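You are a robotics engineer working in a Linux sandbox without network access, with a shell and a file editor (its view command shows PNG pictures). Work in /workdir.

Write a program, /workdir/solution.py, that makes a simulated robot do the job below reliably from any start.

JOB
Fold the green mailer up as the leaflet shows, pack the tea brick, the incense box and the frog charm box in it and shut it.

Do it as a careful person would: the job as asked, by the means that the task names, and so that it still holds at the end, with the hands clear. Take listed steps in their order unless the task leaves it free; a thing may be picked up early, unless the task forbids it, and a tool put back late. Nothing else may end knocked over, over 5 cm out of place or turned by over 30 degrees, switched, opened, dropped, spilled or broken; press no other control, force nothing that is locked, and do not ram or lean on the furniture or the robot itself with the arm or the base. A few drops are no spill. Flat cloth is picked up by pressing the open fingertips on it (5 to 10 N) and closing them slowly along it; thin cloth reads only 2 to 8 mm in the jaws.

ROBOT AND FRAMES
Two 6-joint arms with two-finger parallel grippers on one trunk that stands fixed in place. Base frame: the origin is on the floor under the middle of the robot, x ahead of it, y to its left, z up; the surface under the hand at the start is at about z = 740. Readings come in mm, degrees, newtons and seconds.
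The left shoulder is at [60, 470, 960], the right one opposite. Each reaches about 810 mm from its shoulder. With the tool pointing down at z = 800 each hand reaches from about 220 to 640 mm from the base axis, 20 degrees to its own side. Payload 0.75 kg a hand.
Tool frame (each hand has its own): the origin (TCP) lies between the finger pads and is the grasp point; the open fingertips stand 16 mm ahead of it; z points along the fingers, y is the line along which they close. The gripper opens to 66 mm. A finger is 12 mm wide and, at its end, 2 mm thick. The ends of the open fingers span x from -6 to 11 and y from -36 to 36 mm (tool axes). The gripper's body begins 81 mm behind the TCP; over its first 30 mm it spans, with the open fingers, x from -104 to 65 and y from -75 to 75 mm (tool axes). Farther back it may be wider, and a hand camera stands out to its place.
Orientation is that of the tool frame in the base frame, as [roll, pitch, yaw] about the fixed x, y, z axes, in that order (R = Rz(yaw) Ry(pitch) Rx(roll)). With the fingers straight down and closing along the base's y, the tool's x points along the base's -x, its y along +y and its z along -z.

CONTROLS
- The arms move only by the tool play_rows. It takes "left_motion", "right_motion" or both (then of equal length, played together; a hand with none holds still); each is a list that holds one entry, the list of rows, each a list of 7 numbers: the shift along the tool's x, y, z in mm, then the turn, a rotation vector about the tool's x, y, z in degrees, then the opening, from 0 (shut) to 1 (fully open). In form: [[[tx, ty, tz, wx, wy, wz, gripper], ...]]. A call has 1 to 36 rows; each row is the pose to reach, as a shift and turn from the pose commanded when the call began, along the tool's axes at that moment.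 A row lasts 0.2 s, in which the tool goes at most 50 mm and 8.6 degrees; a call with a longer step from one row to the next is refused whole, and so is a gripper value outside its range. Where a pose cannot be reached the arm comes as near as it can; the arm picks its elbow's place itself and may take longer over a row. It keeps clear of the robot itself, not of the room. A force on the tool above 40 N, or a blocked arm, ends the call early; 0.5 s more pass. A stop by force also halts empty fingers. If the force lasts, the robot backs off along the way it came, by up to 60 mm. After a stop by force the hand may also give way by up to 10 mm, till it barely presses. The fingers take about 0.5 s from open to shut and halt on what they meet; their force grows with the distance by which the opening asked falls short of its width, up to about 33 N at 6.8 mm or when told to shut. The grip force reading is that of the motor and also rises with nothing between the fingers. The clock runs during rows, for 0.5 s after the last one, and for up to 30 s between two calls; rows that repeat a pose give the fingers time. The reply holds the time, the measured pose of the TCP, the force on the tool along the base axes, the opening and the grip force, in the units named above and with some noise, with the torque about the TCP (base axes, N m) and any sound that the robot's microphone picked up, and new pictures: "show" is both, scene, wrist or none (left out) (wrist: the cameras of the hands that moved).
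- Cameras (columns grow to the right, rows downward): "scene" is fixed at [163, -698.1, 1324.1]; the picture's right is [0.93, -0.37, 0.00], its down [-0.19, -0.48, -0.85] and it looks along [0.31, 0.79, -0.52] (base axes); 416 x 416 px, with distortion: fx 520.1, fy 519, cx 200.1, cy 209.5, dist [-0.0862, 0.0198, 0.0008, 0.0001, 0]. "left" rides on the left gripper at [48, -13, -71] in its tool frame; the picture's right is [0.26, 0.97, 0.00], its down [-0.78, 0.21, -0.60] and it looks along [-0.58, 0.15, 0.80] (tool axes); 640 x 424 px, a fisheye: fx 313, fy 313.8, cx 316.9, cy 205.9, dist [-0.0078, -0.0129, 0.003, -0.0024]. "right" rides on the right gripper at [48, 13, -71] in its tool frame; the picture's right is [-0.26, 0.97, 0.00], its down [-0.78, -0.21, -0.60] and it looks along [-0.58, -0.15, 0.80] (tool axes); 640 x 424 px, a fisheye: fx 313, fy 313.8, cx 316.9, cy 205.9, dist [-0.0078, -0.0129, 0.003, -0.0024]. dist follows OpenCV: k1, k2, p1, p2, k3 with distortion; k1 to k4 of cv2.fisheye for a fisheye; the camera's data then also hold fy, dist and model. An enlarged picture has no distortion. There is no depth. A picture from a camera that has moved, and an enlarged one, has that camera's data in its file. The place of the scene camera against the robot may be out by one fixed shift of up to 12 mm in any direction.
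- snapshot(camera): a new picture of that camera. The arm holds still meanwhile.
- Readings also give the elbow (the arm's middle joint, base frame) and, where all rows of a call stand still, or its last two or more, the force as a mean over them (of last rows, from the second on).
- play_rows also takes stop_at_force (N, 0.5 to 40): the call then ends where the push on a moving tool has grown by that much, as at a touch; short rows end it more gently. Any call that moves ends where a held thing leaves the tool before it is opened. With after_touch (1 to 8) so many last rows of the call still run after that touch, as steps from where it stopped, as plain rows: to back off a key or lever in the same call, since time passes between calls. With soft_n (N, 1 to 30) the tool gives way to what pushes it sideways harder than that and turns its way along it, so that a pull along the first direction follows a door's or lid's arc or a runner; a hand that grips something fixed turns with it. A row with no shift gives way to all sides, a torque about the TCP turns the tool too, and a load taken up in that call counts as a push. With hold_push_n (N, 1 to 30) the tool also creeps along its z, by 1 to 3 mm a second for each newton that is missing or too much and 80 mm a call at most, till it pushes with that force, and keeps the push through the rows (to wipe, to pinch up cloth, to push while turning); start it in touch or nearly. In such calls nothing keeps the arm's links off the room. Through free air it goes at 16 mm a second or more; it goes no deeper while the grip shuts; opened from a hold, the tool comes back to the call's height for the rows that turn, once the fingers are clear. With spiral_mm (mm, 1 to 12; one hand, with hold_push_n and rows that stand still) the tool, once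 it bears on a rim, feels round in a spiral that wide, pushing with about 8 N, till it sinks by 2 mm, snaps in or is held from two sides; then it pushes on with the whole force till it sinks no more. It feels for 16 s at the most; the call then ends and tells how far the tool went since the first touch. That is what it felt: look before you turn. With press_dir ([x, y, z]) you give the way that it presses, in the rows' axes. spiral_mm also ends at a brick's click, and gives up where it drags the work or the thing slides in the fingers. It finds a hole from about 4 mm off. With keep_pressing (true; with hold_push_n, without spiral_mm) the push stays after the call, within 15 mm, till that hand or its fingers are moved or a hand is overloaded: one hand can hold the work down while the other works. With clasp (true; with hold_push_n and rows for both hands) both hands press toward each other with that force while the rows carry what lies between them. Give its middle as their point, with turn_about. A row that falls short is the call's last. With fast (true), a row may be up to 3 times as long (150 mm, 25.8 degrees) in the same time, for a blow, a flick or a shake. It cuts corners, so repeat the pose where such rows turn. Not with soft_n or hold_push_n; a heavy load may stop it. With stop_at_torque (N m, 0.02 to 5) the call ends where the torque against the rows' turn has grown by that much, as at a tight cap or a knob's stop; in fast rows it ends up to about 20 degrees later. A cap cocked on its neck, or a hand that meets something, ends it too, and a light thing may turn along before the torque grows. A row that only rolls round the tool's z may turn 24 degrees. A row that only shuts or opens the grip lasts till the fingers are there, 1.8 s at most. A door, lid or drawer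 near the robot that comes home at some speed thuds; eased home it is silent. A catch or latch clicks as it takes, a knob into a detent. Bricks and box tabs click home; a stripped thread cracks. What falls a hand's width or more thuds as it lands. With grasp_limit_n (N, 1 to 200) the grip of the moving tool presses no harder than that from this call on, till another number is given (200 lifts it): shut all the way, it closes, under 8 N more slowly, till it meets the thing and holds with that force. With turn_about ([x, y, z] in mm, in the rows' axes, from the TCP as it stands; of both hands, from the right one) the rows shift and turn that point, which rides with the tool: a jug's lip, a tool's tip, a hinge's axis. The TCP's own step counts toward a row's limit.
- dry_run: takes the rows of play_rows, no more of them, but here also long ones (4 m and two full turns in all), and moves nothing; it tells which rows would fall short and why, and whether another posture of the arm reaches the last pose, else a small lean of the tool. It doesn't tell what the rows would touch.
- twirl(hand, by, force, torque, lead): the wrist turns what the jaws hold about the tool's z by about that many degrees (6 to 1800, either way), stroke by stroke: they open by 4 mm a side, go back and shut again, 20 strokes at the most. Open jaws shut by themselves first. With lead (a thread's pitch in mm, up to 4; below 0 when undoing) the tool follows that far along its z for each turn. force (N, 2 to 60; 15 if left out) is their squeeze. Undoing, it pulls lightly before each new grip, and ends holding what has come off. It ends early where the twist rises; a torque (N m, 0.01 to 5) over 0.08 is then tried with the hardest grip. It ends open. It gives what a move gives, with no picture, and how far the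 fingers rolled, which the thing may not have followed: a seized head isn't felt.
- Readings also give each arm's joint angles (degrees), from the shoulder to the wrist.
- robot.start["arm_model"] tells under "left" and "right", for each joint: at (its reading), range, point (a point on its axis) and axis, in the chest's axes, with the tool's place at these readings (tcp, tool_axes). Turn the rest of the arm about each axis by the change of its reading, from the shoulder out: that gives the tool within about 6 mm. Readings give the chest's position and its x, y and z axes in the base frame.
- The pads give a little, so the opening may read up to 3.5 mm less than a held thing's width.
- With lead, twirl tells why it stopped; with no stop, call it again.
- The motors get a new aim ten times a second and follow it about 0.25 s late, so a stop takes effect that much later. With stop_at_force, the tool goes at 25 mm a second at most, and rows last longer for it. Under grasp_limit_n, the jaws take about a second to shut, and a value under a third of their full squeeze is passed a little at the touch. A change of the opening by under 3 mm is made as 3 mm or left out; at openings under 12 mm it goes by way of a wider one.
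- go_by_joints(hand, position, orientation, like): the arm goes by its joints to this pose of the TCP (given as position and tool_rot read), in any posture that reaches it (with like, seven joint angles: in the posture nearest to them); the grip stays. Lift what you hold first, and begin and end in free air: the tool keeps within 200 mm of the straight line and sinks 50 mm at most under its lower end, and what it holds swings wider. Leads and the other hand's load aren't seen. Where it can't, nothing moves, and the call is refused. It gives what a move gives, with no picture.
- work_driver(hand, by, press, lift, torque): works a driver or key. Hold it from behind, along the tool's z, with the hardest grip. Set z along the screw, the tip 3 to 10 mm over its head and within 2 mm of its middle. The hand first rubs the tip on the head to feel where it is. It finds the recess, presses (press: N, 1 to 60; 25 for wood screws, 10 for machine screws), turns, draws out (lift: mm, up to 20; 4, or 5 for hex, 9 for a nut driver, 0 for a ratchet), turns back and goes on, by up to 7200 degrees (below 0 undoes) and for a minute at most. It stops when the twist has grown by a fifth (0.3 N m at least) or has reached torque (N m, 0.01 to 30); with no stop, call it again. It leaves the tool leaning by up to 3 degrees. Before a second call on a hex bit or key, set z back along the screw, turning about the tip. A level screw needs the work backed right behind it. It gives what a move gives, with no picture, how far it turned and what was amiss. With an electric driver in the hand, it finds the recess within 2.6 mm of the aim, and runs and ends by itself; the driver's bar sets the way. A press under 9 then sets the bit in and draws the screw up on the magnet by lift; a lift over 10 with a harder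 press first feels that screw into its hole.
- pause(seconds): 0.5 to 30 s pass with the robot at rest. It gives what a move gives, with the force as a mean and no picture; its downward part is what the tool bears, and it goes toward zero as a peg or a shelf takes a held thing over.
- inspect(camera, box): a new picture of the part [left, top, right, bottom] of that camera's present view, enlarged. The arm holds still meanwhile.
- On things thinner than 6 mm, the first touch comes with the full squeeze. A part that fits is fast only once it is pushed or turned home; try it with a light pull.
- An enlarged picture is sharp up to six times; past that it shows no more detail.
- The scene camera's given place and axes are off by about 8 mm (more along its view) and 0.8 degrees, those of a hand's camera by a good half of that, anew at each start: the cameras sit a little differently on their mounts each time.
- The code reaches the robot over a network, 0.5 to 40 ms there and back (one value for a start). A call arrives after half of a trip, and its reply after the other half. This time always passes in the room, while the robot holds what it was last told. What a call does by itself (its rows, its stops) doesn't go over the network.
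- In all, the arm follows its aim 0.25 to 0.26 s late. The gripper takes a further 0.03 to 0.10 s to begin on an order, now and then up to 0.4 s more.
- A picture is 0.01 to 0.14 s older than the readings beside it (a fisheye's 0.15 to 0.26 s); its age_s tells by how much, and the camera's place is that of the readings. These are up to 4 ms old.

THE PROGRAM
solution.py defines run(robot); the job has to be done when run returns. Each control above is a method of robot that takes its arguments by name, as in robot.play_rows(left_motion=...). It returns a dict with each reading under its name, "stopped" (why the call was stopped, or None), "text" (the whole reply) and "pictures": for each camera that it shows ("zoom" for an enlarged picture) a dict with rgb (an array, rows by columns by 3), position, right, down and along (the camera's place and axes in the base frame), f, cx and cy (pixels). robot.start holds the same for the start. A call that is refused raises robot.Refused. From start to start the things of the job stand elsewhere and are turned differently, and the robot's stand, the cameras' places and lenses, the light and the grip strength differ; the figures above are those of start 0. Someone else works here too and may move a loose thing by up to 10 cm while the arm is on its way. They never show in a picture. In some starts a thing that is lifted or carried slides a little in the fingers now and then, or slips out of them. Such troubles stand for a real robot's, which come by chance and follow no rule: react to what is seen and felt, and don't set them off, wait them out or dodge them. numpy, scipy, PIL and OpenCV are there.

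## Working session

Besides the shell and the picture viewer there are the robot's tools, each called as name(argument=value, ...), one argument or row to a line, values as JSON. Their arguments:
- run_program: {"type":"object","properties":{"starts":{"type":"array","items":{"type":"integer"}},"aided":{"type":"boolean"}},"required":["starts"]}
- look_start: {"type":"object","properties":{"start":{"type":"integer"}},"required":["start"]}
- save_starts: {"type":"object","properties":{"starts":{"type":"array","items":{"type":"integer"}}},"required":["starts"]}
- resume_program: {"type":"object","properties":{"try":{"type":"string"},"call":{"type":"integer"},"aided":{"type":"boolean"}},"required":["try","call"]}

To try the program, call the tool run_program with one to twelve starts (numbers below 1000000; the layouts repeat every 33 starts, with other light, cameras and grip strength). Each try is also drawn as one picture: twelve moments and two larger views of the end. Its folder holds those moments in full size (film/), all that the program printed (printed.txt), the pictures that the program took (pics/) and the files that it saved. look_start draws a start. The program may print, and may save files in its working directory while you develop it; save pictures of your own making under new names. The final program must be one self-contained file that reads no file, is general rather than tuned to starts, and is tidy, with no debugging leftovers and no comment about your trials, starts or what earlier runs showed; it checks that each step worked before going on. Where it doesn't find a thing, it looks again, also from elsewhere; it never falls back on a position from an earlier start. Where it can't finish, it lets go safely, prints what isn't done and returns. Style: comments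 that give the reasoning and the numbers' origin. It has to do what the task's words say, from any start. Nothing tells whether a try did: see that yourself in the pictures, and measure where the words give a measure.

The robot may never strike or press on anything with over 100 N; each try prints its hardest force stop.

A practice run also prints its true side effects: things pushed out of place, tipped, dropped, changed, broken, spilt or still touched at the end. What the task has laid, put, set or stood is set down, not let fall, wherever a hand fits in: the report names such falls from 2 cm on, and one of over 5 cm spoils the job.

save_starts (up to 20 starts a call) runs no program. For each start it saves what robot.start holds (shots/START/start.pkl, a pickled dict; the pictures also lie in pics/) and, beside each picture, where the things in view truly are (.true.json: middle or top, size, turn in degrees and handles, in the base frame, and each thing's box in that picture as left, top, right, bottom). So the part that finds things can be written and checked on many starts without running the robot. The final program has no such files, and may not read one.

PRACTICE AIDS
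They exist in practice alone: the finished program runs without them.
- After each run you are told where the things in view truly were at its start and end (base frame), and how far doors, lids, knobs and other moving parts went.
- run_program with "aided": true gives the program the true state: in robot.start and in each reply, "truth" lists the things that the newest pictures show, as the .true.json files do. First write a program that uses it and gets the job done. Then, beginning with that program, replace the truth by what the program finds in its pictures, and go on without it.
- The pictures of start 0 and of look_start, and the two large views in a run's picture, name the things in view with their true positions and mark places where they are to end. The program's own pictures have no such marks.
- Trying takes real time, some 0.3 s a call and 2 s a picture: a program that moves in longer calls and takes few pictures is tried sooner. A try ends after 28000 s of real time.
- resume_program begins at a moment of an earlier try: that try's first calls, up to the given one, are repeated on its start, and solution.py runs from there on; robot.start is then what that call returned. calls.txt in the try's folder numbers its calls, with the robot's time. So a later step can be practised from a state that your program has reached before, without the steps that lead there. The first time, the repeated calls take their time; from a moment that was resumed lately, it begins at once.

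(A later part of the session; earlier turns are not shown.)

```bash
cd /workdir/src; python3 - <<'E'
def sub(f,a,b,n=1):
    s=open(f).read(); assert s.count(a)>=1,(f,a); open(f,'w').write(s.replace(a,b) if n==0 else s.replace(a,b,n))
s=open('i_pack.py').read()
a=s.index('    def set_aside'); b=s.index('    def put_in')
s=s[:a]+'''    def is_in_the_way(self, item, needed):
        return needed.query(item.cloud()[:, :2])[0].min() < 9

    def free_places(self, item, needed):
        """Places (point, yaw) on the item's side of the work where it is out of the way, the best first."""
        others = KDTree(np.vstack([points for name, points in self.things.items() if name != item.name])[:, :2])
        moved, options = Item(item.name, *item.size), []
        for x, y, moved.yaw in itertools.product(range(290, 571, 10), range(-320, 341, 10), range(0, 180, 45)):
            # Behind the left end of the work stands a tall cover, which the hand has to miss.
            if y * item.at[1] > 0 and abs(y) > 150 and (x < 420 or -320 < y < 260):
                moved.at = vec(x, y, TABLE)
                points = moved.cloud()[:, :2]
                room = min(needed.query(points)[0].min(), others.query(points)[0].min() - 10,
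                           points[:, 0].min() - TABLE_EDGE + 8, 610 - points[:, 0].max(), 28)
                if room > 13:
                    options.append((room - norm(moved.at - item.at) / 40, moved.at, moved.yaw))
        return [option[1:] for option in sorted(options, key=lambda option: -option[0])]

    def set_aside(self, item, needed):
        self.hands_off()
        self.face(1)
        leans = self.LEAN, 0, 26
        for at, yaw in self.free_places(item, needed)[:60:6]:
            to, yaws = self.frame.T @ (at - self.mailer.origin), [yaw - self.mailer.yaw, yaw - self.mailer.yaw + 180]
            if self.carries(item, to, yaws, leans)[0] > 13:
                break
        else:
            return self.drag(item)
        self.report('aside', item.name, at, yaw)
        arm = self.pick(item, to, yaws, leans)
        self.go(arm, self.aim(arm).moved(-24 * UP), speed=4, slips=False)
        self.release(arm, 18)
        self.look_at(item, arm)

'''+s[b:]
open('i_pack.py','w').write(s)
sub('i_pack.py','''        step = self.frame.T @ (vec(500, 260 * arm.sign, TABLE) - item.at)
        step *= min(1, 70 / (norm(step) + 1))
        top, back = at + item.size[2] * UP, self.frame.T @ (arm.shoulder - item.at)
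''','''        cloud = np.vstack([self.mailer.cloud(), *(points for name, points in self.things.items() if name != item.name)])
        around = KDTree(cloud[cloud[:, 2] < TABLE + 25, :2])

        def merit(step):
            room = min(around.query((item.cloud() + k * step)[:, :2])[0].min() for k in (.3, .65, 1))
            return 5 * min(room, 14) - norm((item.at + step - (450, 300 * arm.sign, TABLE)))
        step = self.frame.T @ max((length * rz(way)[:, 0] for way in range(90, 271, 15) for length in (35, 65)), key=merit)
        top, back = at + item.size[2] * UP, self.frame.T @ (arm.shoulder - item.at)
''')
sub('i_pack.py','''        self.lift_off(arm, 50 * UP)
''','''        self.lift_off(arm, 50 * UP)
        item.at = item.at + self.frame @ step
        self.things[item.name] = item.cloud()
''')
s=open('j_plan.py').read()
a=s.index('    def make_room'); b=s.index('    def raise_walls')
s=s[:a]+'''    def make_room(self):
        """The blank is laid aslant, so that both its ends are in reach, and what lies in the way is set aside. If there
        is no place for that yet, there is one once the blank has moved."""
        def bother(slant):
            needed = self.needed_room(slant)
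            return abs(wrap(slant[2] - self.mailer.yaw)) / 25 + sum(
                1 if self.free_places(item, needed) else 4 for item in self.items if self.is_in_the_way(item, needed))
        slant = min(SLANT_PLACES, key=bother)
        for _ in range(2):
            needed = self.needed_room(slant)
            for item in self.items:
                self.achieve(f'setting the {item.name} aside', (lambda _: self.set_aside(item, needed), lambda: not (
                    self.is_in_the_way(item, needed) and self.free_places(item, needed))), look=lambda: None)
            if self.astray(*slant) < 1:
                break
            self.place_blank(*slant)
            self.find_items()
        self.station = slant

'''+s[b:]
open('j_plan.py','w').write(s)
sub('c_card.py','{1: (350, -8, 45), -1: (350, 8, -45)}','[(350, -8, 45), (350, 8, -45)]')
s=open('dry.py').read(); a=s.index('    def drag'); b=s.index('    def true_item'); s=s[:a]+"    def drag(s,i): a=i.at; super().drag(i); print('drag',i.name,fm(i.at[:2]-a[:2]))\n"+s[b:]; open('dry.py','w').write(s)
E
cat > t2.py <<'E'
def trial(b):
    for i in b.items: b.true_item(i)
    print(fm((b.mailer.x,b.mailer.y,b.mailer.yaw)))
    b.make_room(); print('Y',b.mailer.yaw,[i.name for i in b.items if b.is_in_the_way(i,b.needed_room(b.station))])
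    b.mailer=Mailer(*SQUARE_PLACE); b.station=None;b.expect({'front':90,'back':90,'tuck':7})
    for s in(1,-1): b.expect({('front ear',s):90,('back ear',s):90,('side',s):90,('top',s):90,('inner',s):90})
    b.pack()
E
(V=0 L="$(seq -s, 0 16)" python3 dry.py t2.py > ../tmp/o1.txt 2>&1 &  V=0 L="$(seq -s, 17 32)" python3 dry.py t2.py > ../tmp/o2.txt 2>&1; wait); cat ../tmp/o1.txt ../tmp/o2.txt | cut -c1-130 | sed 's/ box//; s/ brick//; s/ charm//; s/ 740\.//;s/     aside//' | tr '\n' ' ' | sed 's/calls [0-9]*/\n/g' | cut -c1-330
```

```text
309 25 25  tea [290. 310.] 90  incense [ 490. -290. ] 90 Y 45 [] TROUBLE Trouble('the left hand cannot make its stroke') ['<lambda>:1727', 'push_aside:1583', 'approach:802'] TROUBLE Trouble('the left hand cannot make its stroke') ['<lambda>:1727', 'push_aside:1583', 'approach:802'] TROUBLE Trouble('the left hand cannot make its 
 355 115 -27  incense [ 510. -290. ] 0 drag frog -46 -46  frog [ 290. -270. ] 90 Y -45 [] TROUBLE Trouble('the left hand cannot make its stroke') ['<lambda>:1727', 'push_aside:1583', 'approach:802'] TROUBLE Trouble('the left hand cannot make its stroke') ['<lambda>:1727', 'push_aside:1583', 'approach:802'] TROUBLE Trouble('the l
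 245 -103 -2 Y 45 [] TROUBLE Trouble('the left hand cannot make its stroke') ['<lambda>:1727', 'push_aside:1583', 'approach:802'] TROUBLE Trouble('the left hand cannot make its stroke') ['<lambda>:1727', 'push_aside:1583', 'approach:802'] TROUBLE Trouble('the left hand cannot make its stroke') ['<lambda>:1727', 'push_aside:1583'
 342 55 -19  incense [ 540. -290. ] 0  frog [ 290. -270. ] 90 Y -45 [] drag tea -46 46 drag tea -56 32 drag tea -25 25 TROUBLE Trouble('the left hand cannot make its stroke') ['<lambda>:1727', 'push_aside:1583', 'approach:802'] TROUBLE Trouble('the left hand cannot make its stroke') ['<lambda>:1727', 'push_aside:1583', 'approach
 314 -37 -17 Y -45 [] drag tea -65 0 TROUBLE Trouble('the left hand cannot make its stroke') ['<lambda>:1727', 'push_aside:1583', 'approach:802'] TROUBLE Trouble('the left hand cannot make its stroke') ['<lambda>:1727', 'push_aside:1583', 'approach:802'] TROUBLE Trouble('the left hand cannot make its stroke') ['<lambda>:1727', '
 309 30 6  tea [290. 330.] 90  incense [ 490. -290. ] 90 Y 45 [] TROUBLE Trouble('the left hand cannot make its stroke') ['<lambda>:1727', 'push_aside:1583', 'approach:802'] TROUBLE Trouble('the left hand cannot make its stroke') ['<lambda>:1727', 'push_aside:1583', 'approach:802'] TROUBLE Trouble('the left hand cannot make its 
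 260 7 -3  tea [530. 250.] 135  incense [ 290. -290. ] 90  frog [ 490. -290. ] 0 Y -45 [] drag tea -56 32 TROUBLE Trouble('the left hand cannot make its stroke') ['<lambda>:1727', 'push_aside:1583', 'approach:802'] TROUBLE Trouble('the left hand cannot make its stroke') ['<lambda>:1727', 'push_aside:1583', 'approach:802'] TROUBL
 317 63 -35  tea [550. 250.] 90 drag incense -56 -32  incense [ 540. -290. ] 0  frog [ 290. -300. ] 90 Y -45 [] drag tea -56 32 drag tea -56 32 TROUBLE Trouble('the left hand cannot make its stroke') ['<lambda>:1727', 'push_aside:1583', 'approach:802'] TROUBLE Trouble('the left hand cannot make its stroke') ['<lambda>:1727', 'pu
 319 35 -9  tea [530. 250.] 135  incense [ 490. -300. ] 90  frog [ 290. -270. ] 90 Y -45 [] drag tea -56 32 TROUBLE Trouble('the left hand cannot make its stroke') ['<lambda>:1727', 'push_aside:1583', 'approach:802'] TROUBLE Trouble('the left hand cannot make its stroke') ['<lambda>:1727', 'push_aside:1583', 'approach:802'] TROU
 341 -35 1  tea [290. 310.] 90  frog [ 510. -260. ] 45 Y 45 [] TROUBLE Trouble('the left hand cannot make its stroke') ['<lambda>:1727', 'push_aside:1583', 'approach:802'] TROUBLE Trouble('the left hand cannot make its stroke') ['<lambda>:1727', 'push_aside:1583', 'approach:802'] TROUBLE Trouble('the left hand cannot make its st
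 307 91 -16  incense [ 510. -290. ] 0  frog [ 290. -270. ] 90 Y -45 [] TROUBLE Trouble('the left hand cannot make its stroke') ['<lambda>:1727', 'push_aside:1583', 'approach:802'] TROUBLE Trouble('the left hand cannot make its stroke') ['<lambda>:1727', 'push_aside:1583', 'approach:802'] TROUBLE Trouble('the left hand cannot mak
 301 -23 22 drag tea -46 46  tea [290. 290.] 90  incense [ 540. -230. ] 45 Y 45 [] TROUBLE Trouble('the left hand cannot make its stroke') ['<lambda>:1727', 'push_aside:1583', 'approach:802'] TROUBLE Trouble('the left hand cannot make its stroke') ['<lambda>:1727', 'push_aside:1583', 'approach:802'] TROUBLE Trouble('the left han
 287 -28 -4  tea [530. 250.] 135  incense [ 530. -290. ] 0  frog [ 290. -310. ] 90 Y -45 [] drag tea -56 32 TROUBLE Trouble('the left hand cannot make its stroke') ['<lambda>:1727', 'push_aside:1583', 'approach:802'] TROUBLE Trouble('the left hand cannot make its stroke') ['<lambda>:1727', 'push_aside:1583', 'approach:802'] TROU
 338 37 9  incense [ 490. -300. ] 90  frog [ 290. -270. ] 90 Y -45 [] drag tea -30 18 TROUBLE Trouble('the left hand cannot make its stroke') ['<lambda>:1727', 'push_aside:1583', 'approach:802'] TROUBLE Trouble('the left hand cannot make its stroke') ['<lambda>:1727', 'push_aside:1583', 'approach:802'] TROUBLE Trouble('the left 
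 336 28 7  frog [ 490. -310. ] 0 Y 45 [] drag tea -63 17 TROUBLE Trouble('the left hand cannot make its stroke') ['<lambda>:1727', 'push_aside:1583', 'approach:802'] TROUBLE Trouble('the left hand cannot make its stroke') ['<lambda>:1727', 'push_aside:1583', 'approach:802'] TROUBLE Trouble('the left hand cannot make its stroke')
 300 86 7  frog [ 510. -260. ] 45 Y 45 [] TROUBLE Trouble('the left hand cannot make its stroke') ['<lambda>:1727', 'push_aside:1583', 'approach:802'] TROUBLE Trouble('the left hand cannot make its stroke') ['<lambda>:1727', 'push_aside:1583', 'approach:802'] TROUBLE Trouble('the left hand cannot make its stroke') ['<lambda>:172
 330 -129 4  tea [290. 290.] 90 Y 45 [] TROUBLE Trouble('the left hand cannot make its stroke') ['<lambda>:1727', 'push_aside:1583', 'approach:802'] TROUBLE Trouble('the left hand cannot make its stroke') ['<lambda>:1727', 'push_aside:1583', 'approach:802'] TROUBLE Trouble('the left hand cannot make its stroke') ['<lambda>:1727'
 382 -42 -26  tea [530. 250.] 135  incense [ 290. -320. ] 90 Y -45 [] drag tea -56 32 TROUBLE Trouble('the left hand cannot make its stroke') ['<lambda>:1727', 'push_aside:1583', 'approach:802'] TROUBLE Trouble('the left hand cannot make its stroke') ['<lambda>:1727', 'push_aside:1583', 'approach:802'] TROUBLE Trouble('the left 
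 311 -37 3  tea [290. 290.] 90 Y 45 [] TROUBLE Trouble('the left hand cannot make its stroke') ['<lambda>:1727', 'push_aside:1583', 'approach:802'] TROUBLE Trouble('the left hand cannot make its stroke') ['<lambda>:1727', 'push_aside:1583', 'approach:802'] TROUBLE Trouble('the left hand cannot make its stroke') ['<lambda>:1727',
 334 112 8  incense [ 510. -260. ] 45 Y 45 [] TROUBLE Trouble('the left hand cannot make its stroke') ['<lambda>:1727', 'push_aside:1583', 'approach:802'] TROUBLE Trouble('the left hand cannot make its stroke') ['<lambda>:1727', 'push_aside:1583', 'approach:802'] TROUBLE Trouble('the left hand cannot make its stroke') ['<lambda>
 243 -48 8  tea [290. 290.] 90  incense [ 490. -290. ] 90  frog [ 550. -220. ] 45 Y 45 [] TROUBLE Trouble('the left hand cannot make its stroke') ['<lambda>:1727', 'push_aside:1583', 'approach:802'] TROUBLE Trouble('the left hand cannot make its stroke') ['<lambda>:1727', 'push_aside:1583', 'approach:802'] TROUBLE Trouble('the l
 312 101 -29  incense [ 290. -290. ] 90  frog [ 500. -290. ] 135 Y -45 [] drag tea -63 17 TROUBLE Trouble('the left hand cannot make its stroke') ['<lambda>:1727', 'push_aside:1583', 'approach:802'] TROUBLE Trouble('the left hand cannot make its stroke') ['<lambda>:1727', 'push_aside:1583', 'approach:802'] TROUBLE Trouble('the l
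 340 6 5  tea [290. 300.] 90  incense [ 290. -320. ] 90  frog [ 500. -270. ] 0 Y 45 [] TROUBLE Trouble('the left hand cannot make its stroke') ['<lambda>:1727', 'push_aside:1583', 'approach:802'] TROUBLE Trouble('the left hand cannot make its stroke') ['<lambda>:1727', 'push_aside:1583', 'approach:802'] TROUBLE Trouble('the left
 365 118 9 drag frog -33 -56  frog [ 540. -240. ] 45  tea [290. 340.] 90 Y 45 [] TROUBLE Trouble('the left hand cannot make its stroke') ['<lambda>:1727', 'push_aside:1583', 'approach:802'] TROUBLE Trouble('the left hand cannot make its stroke') ['<lambda>:1727', 'push_aside:1583', 'approach:802'] TROUBLE Trouble('the left hand 
 339 6 -27  frog [ 290. -310. ] 90 Y -45 [] TROUBLE Trouble('the left hand cannot make its stroke') ['<lambda>:1727', 'push_aside:1583', 'approach:802'] TROUBLE Trouble('the left hand cannot make its stroke') ['<lambda>:1727', 'push_aside:1583', 'approach:802'] TROUBLE Trouble('the left hand cannot make its stroke') ['<lambda>:1
 298 32 21  tea [290. 330.] 90  frog [ 290. -260. ] 90 Y 45 [] TROUBLE Trouble('the left hand cannot make its stroke') ['<lambda>:1727', 'push_aside:1583', 'approach:802'] TROUBLE Trouble('the left hand cannot make its stroke') ['<lambda>:1727', 'push_aside:1583', 'approach:802'] TROUBLE Trouble('the left hand cannot make its st
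 270 -117 -14  tea [290. 290.] 90  frog [ 570. -240. ] 90 Y 45 [] TROUBLE Trouble('the left hand cannot make its stroke') ['<lambda>:1727', 'push_aside:1583', 'approach:802'] TROUBLE Trouble('the left hand cannot make its stroke') ['<lambda>:1727', 'push_aside:1583', 'approach:802'] TROUBLE Trouble('the left hand cannot make its
 345 -12 12  frog [ 490. -310. ] 0 Y -45 [] drag tea -46 46 drag tea -56 32 drag tea -25 25 TROUBLE Trouble('the left hand cannot make its stroke') ['<lambda>:1727', 'push_aside:1583', 'approach:802'] TROUBLE Trouble('the left hand cannot make its stroke') ['<lambda>:1727', 'push_aside:1583', 'approach:802'] TROUBLE Trouble('the
 334 52 2  tea [290. 340.] 90  incense [ 540. -310. ] 45  frog [ 560. -220. ] 0 Y 45 [] TROUBLE Trouble('the left hand cannot make its stroke') ['<lambda>:1727', 'push_aside:1583', 'approach:802'] TROUBLE Trouble('the left hand cannot make its stroke') ['<lambda>:1727', 'push_aside:1583', 'approach:802'] TROUBLE Trouble('the lef
 355 -64 -40  tea [530. 250.] 135  incense [ 290. -320. ] 90 Y -45 [] drag tea -56 32 drag tea -25 25 TROUBLE Trouble('the left hand cannot make its stroke') ['<lambda>:1727', 'push_aside:1583', 'approach:802'] TROUBLE Trouble('the left hand cannot make its stroke') ['<lambda>:1727', 'push_aside:1583', 'approach:802'] TROUBLE Tr
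 310 -38 6  incense [ 490. -290. ] 90 Y 45 [] TROUBLE Trouble('the left hand cannot make its stroke') ['<lambda>:1727', 'push_aside:1583', 'approach:802'] TROUBLE Trouble('the left hand cannot make its stroke') ['<lambda>:1727', 'push_aside:1583', 'approach:802'] TROUBLE Trouble('the left hand cannot make its stroke') ['<lambda>
 263 -39 -4  tea [290. 330.] 90  incense [ 500. -310. ] 135 Y 45 [] TROUBLE Trouble('the left hand cannot make its stroke') ['<lambda>:1727', 'push_aside:1583', 'approach:802'] TROUBLE Trouble('the left hand cannot make its stroke') ['<lambda>:1727', 'push_aside:1583', 'approach:802'] TROUBLE Trouble('the left hand cannot make i
 338 -20 38  tea [290. 290.] 90  frog [ 490. -280. ] 0 Y 45 [] TROUBLE Trouble('the left hand cannot make its stroke') ['<lambda>:1727', 'push_aside:1583', 'approach:802'] TROUBLE Trouble('the left hand cannot make its stroke') ['<lambda>:1727', 'push_aside:1583', 'approach:802'] TROUBLE Trouble('the left hand cannot make its st
 
```

```bash
cd /workdir/src; python3 - <<'E'
def sub(f,a,b,n=1):
    s=open(f).read(); assert s.count(a)>=1,(f,a); open(f,'w').write(s.replace(a,b) if n==0 else s.replace(a,b,n))
sub('i_pack.py','''        leans = self.LEAN, 0, 26
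        for at, yaw in self.free_places(item, needed)[:60:6]:
            to, yaws = self.frame.T @ (at - self.mailer.origin), [yaw - self.mailer.yaw, yaw - self.mailer.yaw + 180]
            if self.carries(item, to, yaws, leans)[0] > 13:
                break
        else:
            return self.drag(item)
        self.report('aside', item.name, at, yaw)
        arm = self.pick(item, to, yaws, leans)
        self.go(arm, self.aim(arm).moved(-24 * UP), speed=4, slips=False)
        self.release(arm, 18)
        self.look_at(item, arm)
''','''        for at, yaw in self.free_places(item, needed)[:60:6]:
            to, yaw = self.frame.T @ (at - self.mailer.origin), yaw - self.mailer.yaw
            if self.carries(item, to, (yaw, yaw + 180), self.LEANS)[0] > 13:
                self.report('aside', item.name, at, yaw + self.mailer.yaw)
                return self.move(item, to, yaw)
        self.drag(item)
''')
sub('i_pack.py','''    def needed_room''','''    def move(self, item, to, yaw):
        arm = self.pick(item, to, (yaw, yaw + 180), self.LEANS)
        self.go(arm, self.aim(arm).moved(-24 * UP), speed=4, slips=False)
        self.release(arm, 18)
        self.look_at(item, arm)

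    def needed_room''')
sub('i_pack.py','''by 5 mm
''','''by 5 mm
    LEANS = (LEAN, 0, 26)  # on the open table
''')
sub('i_pack.py','''        arm = self.pick(item, vec(-15, 270 * side, 0), [0], [self.LEAN])
''','''        beside = vec(-15, 270 * side, 0)
        if self.carries(item, beside, [0], [self.LEAN])[0] < 16:
            self.report('aside', 'regrip', item.name)
            self.move(item, beside, 0)  # to be gripped anew, the way that the mailer takes it
        arm = self.pick(item, beside, [0], [self.LEAN])
''')
sub('i_pack.py','''        arm = next((arm for arm in self.arms.values() if not np.allclose(arm.goal, self.WATCH)), self.arms[side])
        at, _ = self.local(item)
''','''        self.hands_off()
        arm, (at, _) = self.arms[-side], self.local(item)
''')
E
(V=0 L="$(seq -s, 0 16)" python3 dry.py t2.py > ../tmp/o1.txt 2>&1 &  V=0 L="$(seq -s, 17 32)" python3 dry.py t2.py > ../tmp/o2.txt 2>&1; wait); cat ../tmp/o1.txt ../tmp/o2.txt | grep -E "drag|regrip|layout|TROUBLE|Error" | uniq | cut -c1-130 | sed 's/ box//; s/ brick//; s/ charm//; s/ 740\.//;s/     aside//;s/cpu.*/|/' | tr '\n' ' ' | cut -c1-2500
```

```text
 regrip frog drag frog -46 -46 layout 0 ok | drag frog -46 -46 layout 1 ok |  regrip incense layout 2 ok |  regrip tea drag tea -46 46 layout 3 ok |  regrip tea drag tea -65 0  regrip incense drag incense -46 46 layout 4 ok | layout 5 ok |  regrip tea layout 6 ok | drag incense -56 -32  regrip tea layout 7 ok |  regrip tea layout 8 ok |  regrip incense drag incense -56 -32  regrip frog layout 9 ok | layout 10 ok | drag tea -46 46  regrip incense layout 11 ok |  regrip tea layout 12 ok |  regrip tea layout 13 ok |  regrip tea drag tea -63 17  regrip incense drag incense -63 -17 layout 14 ok |  regrip incense drag incense -32 -56  regrip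 frog layout 15 ok | layout 16 ok |  regrip tea  regrip frog layout 17 ok |  regrip incense drag incense -56 -32 layout 18 ok |  regrip incense  regrip frog drag frog -56 -32 layout 19 ok |  regrip frog layout 20 ok |  regrip tea layout 21 ok | layout 22 ok | drag frog -33 -56  regrip incense drag incense -56 -32  regrip frog layout 23 ok | layout 24 ok |  regrip incense layout 25 ok |  regrip frog drag frog -56 -33 layout 26 ok |  regrip tea layout 27 ok |  regrip incense layout 28 ok |  regrip tea layout 29 ok |  regrip frog drag frog -56 -32 layout 30 ok |  regrip frog layout 31 ok |  regrip incense layout 32 ok | 
```

```bash
cd /workdir/src; (V=0 L=0 python3 dry.py t1.py > ../tmp/o1.txt 2>&1 &  V=1 L=1 python3 dry.py t1.py > ../tmp/o2.txt 2>&1; wait); cat ../tmp/o1.txt | cut -c1-200; grep -E "ease/|TROUB|layout|^#.* 0 \[0" ../tmp/o2.txt | sed 's/ease.deck.hand.table.leaf.low y//; s/  */ /g' | tail -n +8 | cut -c1-100 | tr '\n' ' ' | sed 's/#/\n#/g' | cut -c1-260; ./mk.sh t1.py
```

```text
     aside tea brick [290. 310. 740.] 90.0
     aside incense box [ 490. -290.  740.] 90.0
     aside regrip frog charm box
drag frog charm box -46 -46
TROUBLE Trouble('the left hand cannot make its stroke') ['<lambda>:1746', 'shut:1399', 'pin:975', 'sweep:812']
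TROUBLE Trouble('the left hand cannot make its stroke') ['<lambda>:1746', 'shut:1399', 'pin:975', 'sweep:812']
TROUBLE Trouble('the left hand cannot make its stroke') ['<lambda>:1746', 'shut:1399', 'pin:975', 'sweep:812']
TROUBLE Trouble('shutting the lid') ['trial:1849', 'close_lid:1746', 'achieve:1633']
layout 0 FAIL cpu 30 sim 1475 calls 435
 left [ 33 163 50 50 72 -264] right [ 31 62 50 72 158 -133]  left [ 51 156 50 202 207 0] right [ 51 156 50 201 207 0] 
# lifting the front wall 1 0 [0] t 150.4  right [ 33 110 41 30 133 -109] left [ 32 25 30 77 200 -162] 
# raising the back wall -1 0 [0, 0, 0] t 202.2  right [ 31 110 28 30 12 -241] left [ 22 175 49 24 83 -93]  left [ 22 173 44 24 56 -284] right [ 35 134 31 60 15 -258]  left [ 36 206 50 24 46 -282] right [ 27 85 26 13 22 -199] 
# sliding the mailer into place -1 0 [0] t 373.7  left [ 34 134 50 24 65 -244] right [ 35 37 50 74 157 -71] 
# raising the front wall -1 0 [0] t 424.6  left [ 41 175 50 32 64 -272] right [ 32 29 37 55 155 -66] 
# folding the ears in 1 0 [0] t 470.5  left [ 27 93 34 5 34 -272] right [ 39 77 50 75 157 -68] 
# folding the ears in 1 0 [0] t 520.8  right [ 39 77 50 75 147 -146] left [ 15 40 49 41 149 -238] 
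# folding the ears in -1 0 [0] t 565.5  right [ 25 106 25 16 14 -243] left [ 31 106 50 89 147 -61] 
# folding the ears in -1 0 [0] t 615.0  left [ 31 106 50 74 127 -161] right [ 20 31 50 34 149 -241] 
# raising the side walls and rolling them in 1 0 [0, 0, 0, 0] t 661.7  left [ 33 123 43 74 127 -266] right [ 30 94 50 80 146 -27]  right [ 30 94 50 80 146 -57] left [ 32 153 50 67 117 -262]  right [ 17 44 50 56 151 -57] left [ 38 131 50 31 125 -347]  left [ 27
# raising the side walls and rolling them in -1 0 [0, 0, 0, 0] t 900.2  left [ 28 102 50 89 151 -37] right [ 33 123 50 77 129 -266]  right [ 32 153 32 67 117 -262]  left [ 28 95 50 79 151 -36] right [ 38 131 50 31 125 -347]  right [ 27 78 26 102 168 -218] left
# packing the tea brick 1 0 [0, 0] t 1132.8  left [ 27 66 50 81 2 -408]  left [ 43 115 50 173 181 0] right [ 34 86 50 62 147 -50] 
# packing the incense box 1 0 [0, 0] t 1212.1  right [ 27 66 50 81 51 -341]  right [ 43 114 50 173 182 0] left [ 33 86 50 62 147 -40] 
# packing the frog charm box 1 0 [0] t 1287.6  left [ 39 112 50 172 195 0] right [ 27 36 50 81 156 -287]  right [ 41 120 50 181 181 0] 
# folding the tuck flap 1 0 [0] t 1342.3  right [ 29 95 50 74 179 -36] left [ 15 120 50 73 68 0] 
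# folding the wings 1 0 [0] t 1390.2  right [ 35 95 50 95 186 -46] left [ 25 176 50 33 -3 -293] 
# folding the wings -1 0 [0] t 1431.9  left [ 35 95 50 95 186 -46] right [ 25 176 50 33 -3 -293] 
# shutting the lid 1 0 [0] t 1473.6 TROUBLE Trouble('the left hand cannot make its stroke') ['<lambda>:1746', 'shut:1399', 'pin:975', 's TROUBLE Trouble('the left hand cannot make its stroke') ['<lambda>:1746', 'shut:1399', 'pin:975', 's TROUBLE Trouble('the l
```

```bash
cd /workdir/src; python3 - <<'E'
def sub(f,a,b,n=1):
    s=open(f).read(); assert s.count(a)>=1,(f,a); open(f,'w').write(s.replace(a,b) if n==0 else s.replace(a,b,n))
sub('g_fold.py','''            self.expect(dict(zip(SIDE_CREASES, (90, 88, 92))))''','''            self.expect(dict.fromkeys([*SIDE_CREASES, 'front', 'back', ('front ear', 1), ('back ear', 1)], 90))''')
sub('c_card.py','(398, 0, 0)','(396, 0, 0)')
E
V=0 L=1 python3 dry.py t1.py; ./mk.sh t1.py
```

```text
     aside incense box [ 500. -290.  740.] 0.0
drag frog charm box -46 -46
     aside frog charm box [ 290. -270.  740.] 90.0
TROUBLE Trouble('no place to hold the blank') ['<lambda>:1713', 'scoop:1060', 'pin:993']
TROUBLE Trouble('no place to hold the blank') ['<lambda>:1713', 'scoop:1060', 'pin:993']
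TROUBLE Trouble('no place to hold the blank') ['<lambda>:1713', 'scoop:1060', 'pin:993']
TROUBLE Trouble('raising the side walls and rolling them in') ['trial:1849', 'make_sides:1712', 'achieve:1633']
layout 1 FAIL cpu 29 sim 901 calls 270
```

```bash
cd /workdir/src; python3 - <<'E'
def sub(f,a,b,n=1):
    s=open(f).read(); assert s.count(a)>=1,(f,a); open(f,'w').write(s.replace(a,b) if n==0 else s.replace(a,b,n))
sub('e_move.py','''- 14) if room > 5 else 0
                if room > 5:''','''- 14) if room > 1 else 0
                if room > 1 and hand_distance(*at, 0, hand) > 19:''')
sub('g_fold.py','self.is_free(self.other, down[:2], 4)','self.is_free(self.other, down[:2], 1)')
sub('c_card.py','[(0, -40), (0, -20), (0, -55)]','[(6, -40), (6, -20), (0, -40), (0, -20), (0, -55)]')
sub('j_plan.py','[(12, 10), (0, -20)]','[(12, 10), (6, 0), (6, -20), (0, -20)]')
sub('g_fold.py',"self.report('pin', pose.at, pose.axes[:, 2])","self.report('pin', pose.at, pose.axes[:, 2], hand_distance(*self.to_base(pose), 0, card))")
E
L=1 python3 dry.py t1.py | grep -E "pin|TROUB|layout"; ./mk.sh t1.py
```

```text
     pin [22. 35.  3.] [-0.5  0.3 -0.8] 50.0
     pin [150. -10.   3.] [ 0.6  0.3 -0.7] 50.0
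     pin [140. -10.   3.] [ 0.6  0.3 -0.7] 50.0
     pin [   0. -145.    3.] [ 0.3  0.5 -0.8] 15.0
     pin [   0. -152.    3.] [ 0.3  0.6 -0.7] 18.0
     pin [  10. -152.    3.] [-0.3  0.5 -0.8] 17.2
     pin [  6. -40.   3.] [ 0.2 -0.  -1. ] 11.1
     pin [   0. -125.    3.] [-0.  0. -1.] 17.5
     pin [  6. -40.   3.] [ 0.2 -0.1 -1. ] 12.8
     pin [   0. -125.    3.] [ 0.   0.2 -1. ] 17.0
     pin [12. 10.  3.] [ 0.2  0.1 -1. ] 17.5
     pin [  6. -40.   3.] [-0.  0. -1.] 15.7
     pin [6. 0. 3.] [ 0.2 -0.  -1. ] 4.9
     pin [  6. -40.   3.] [ 0.2 -0.  -1. ] 4.9
     pin [  6. -40.   3.] [ 0.2 -0.  -1. ] 4.9
     pin [ 10. -85.  70.] [ 0.   0.7 -0.7] 10.0
layout 1 ok cpu 44 sim 1565 calls 464
```

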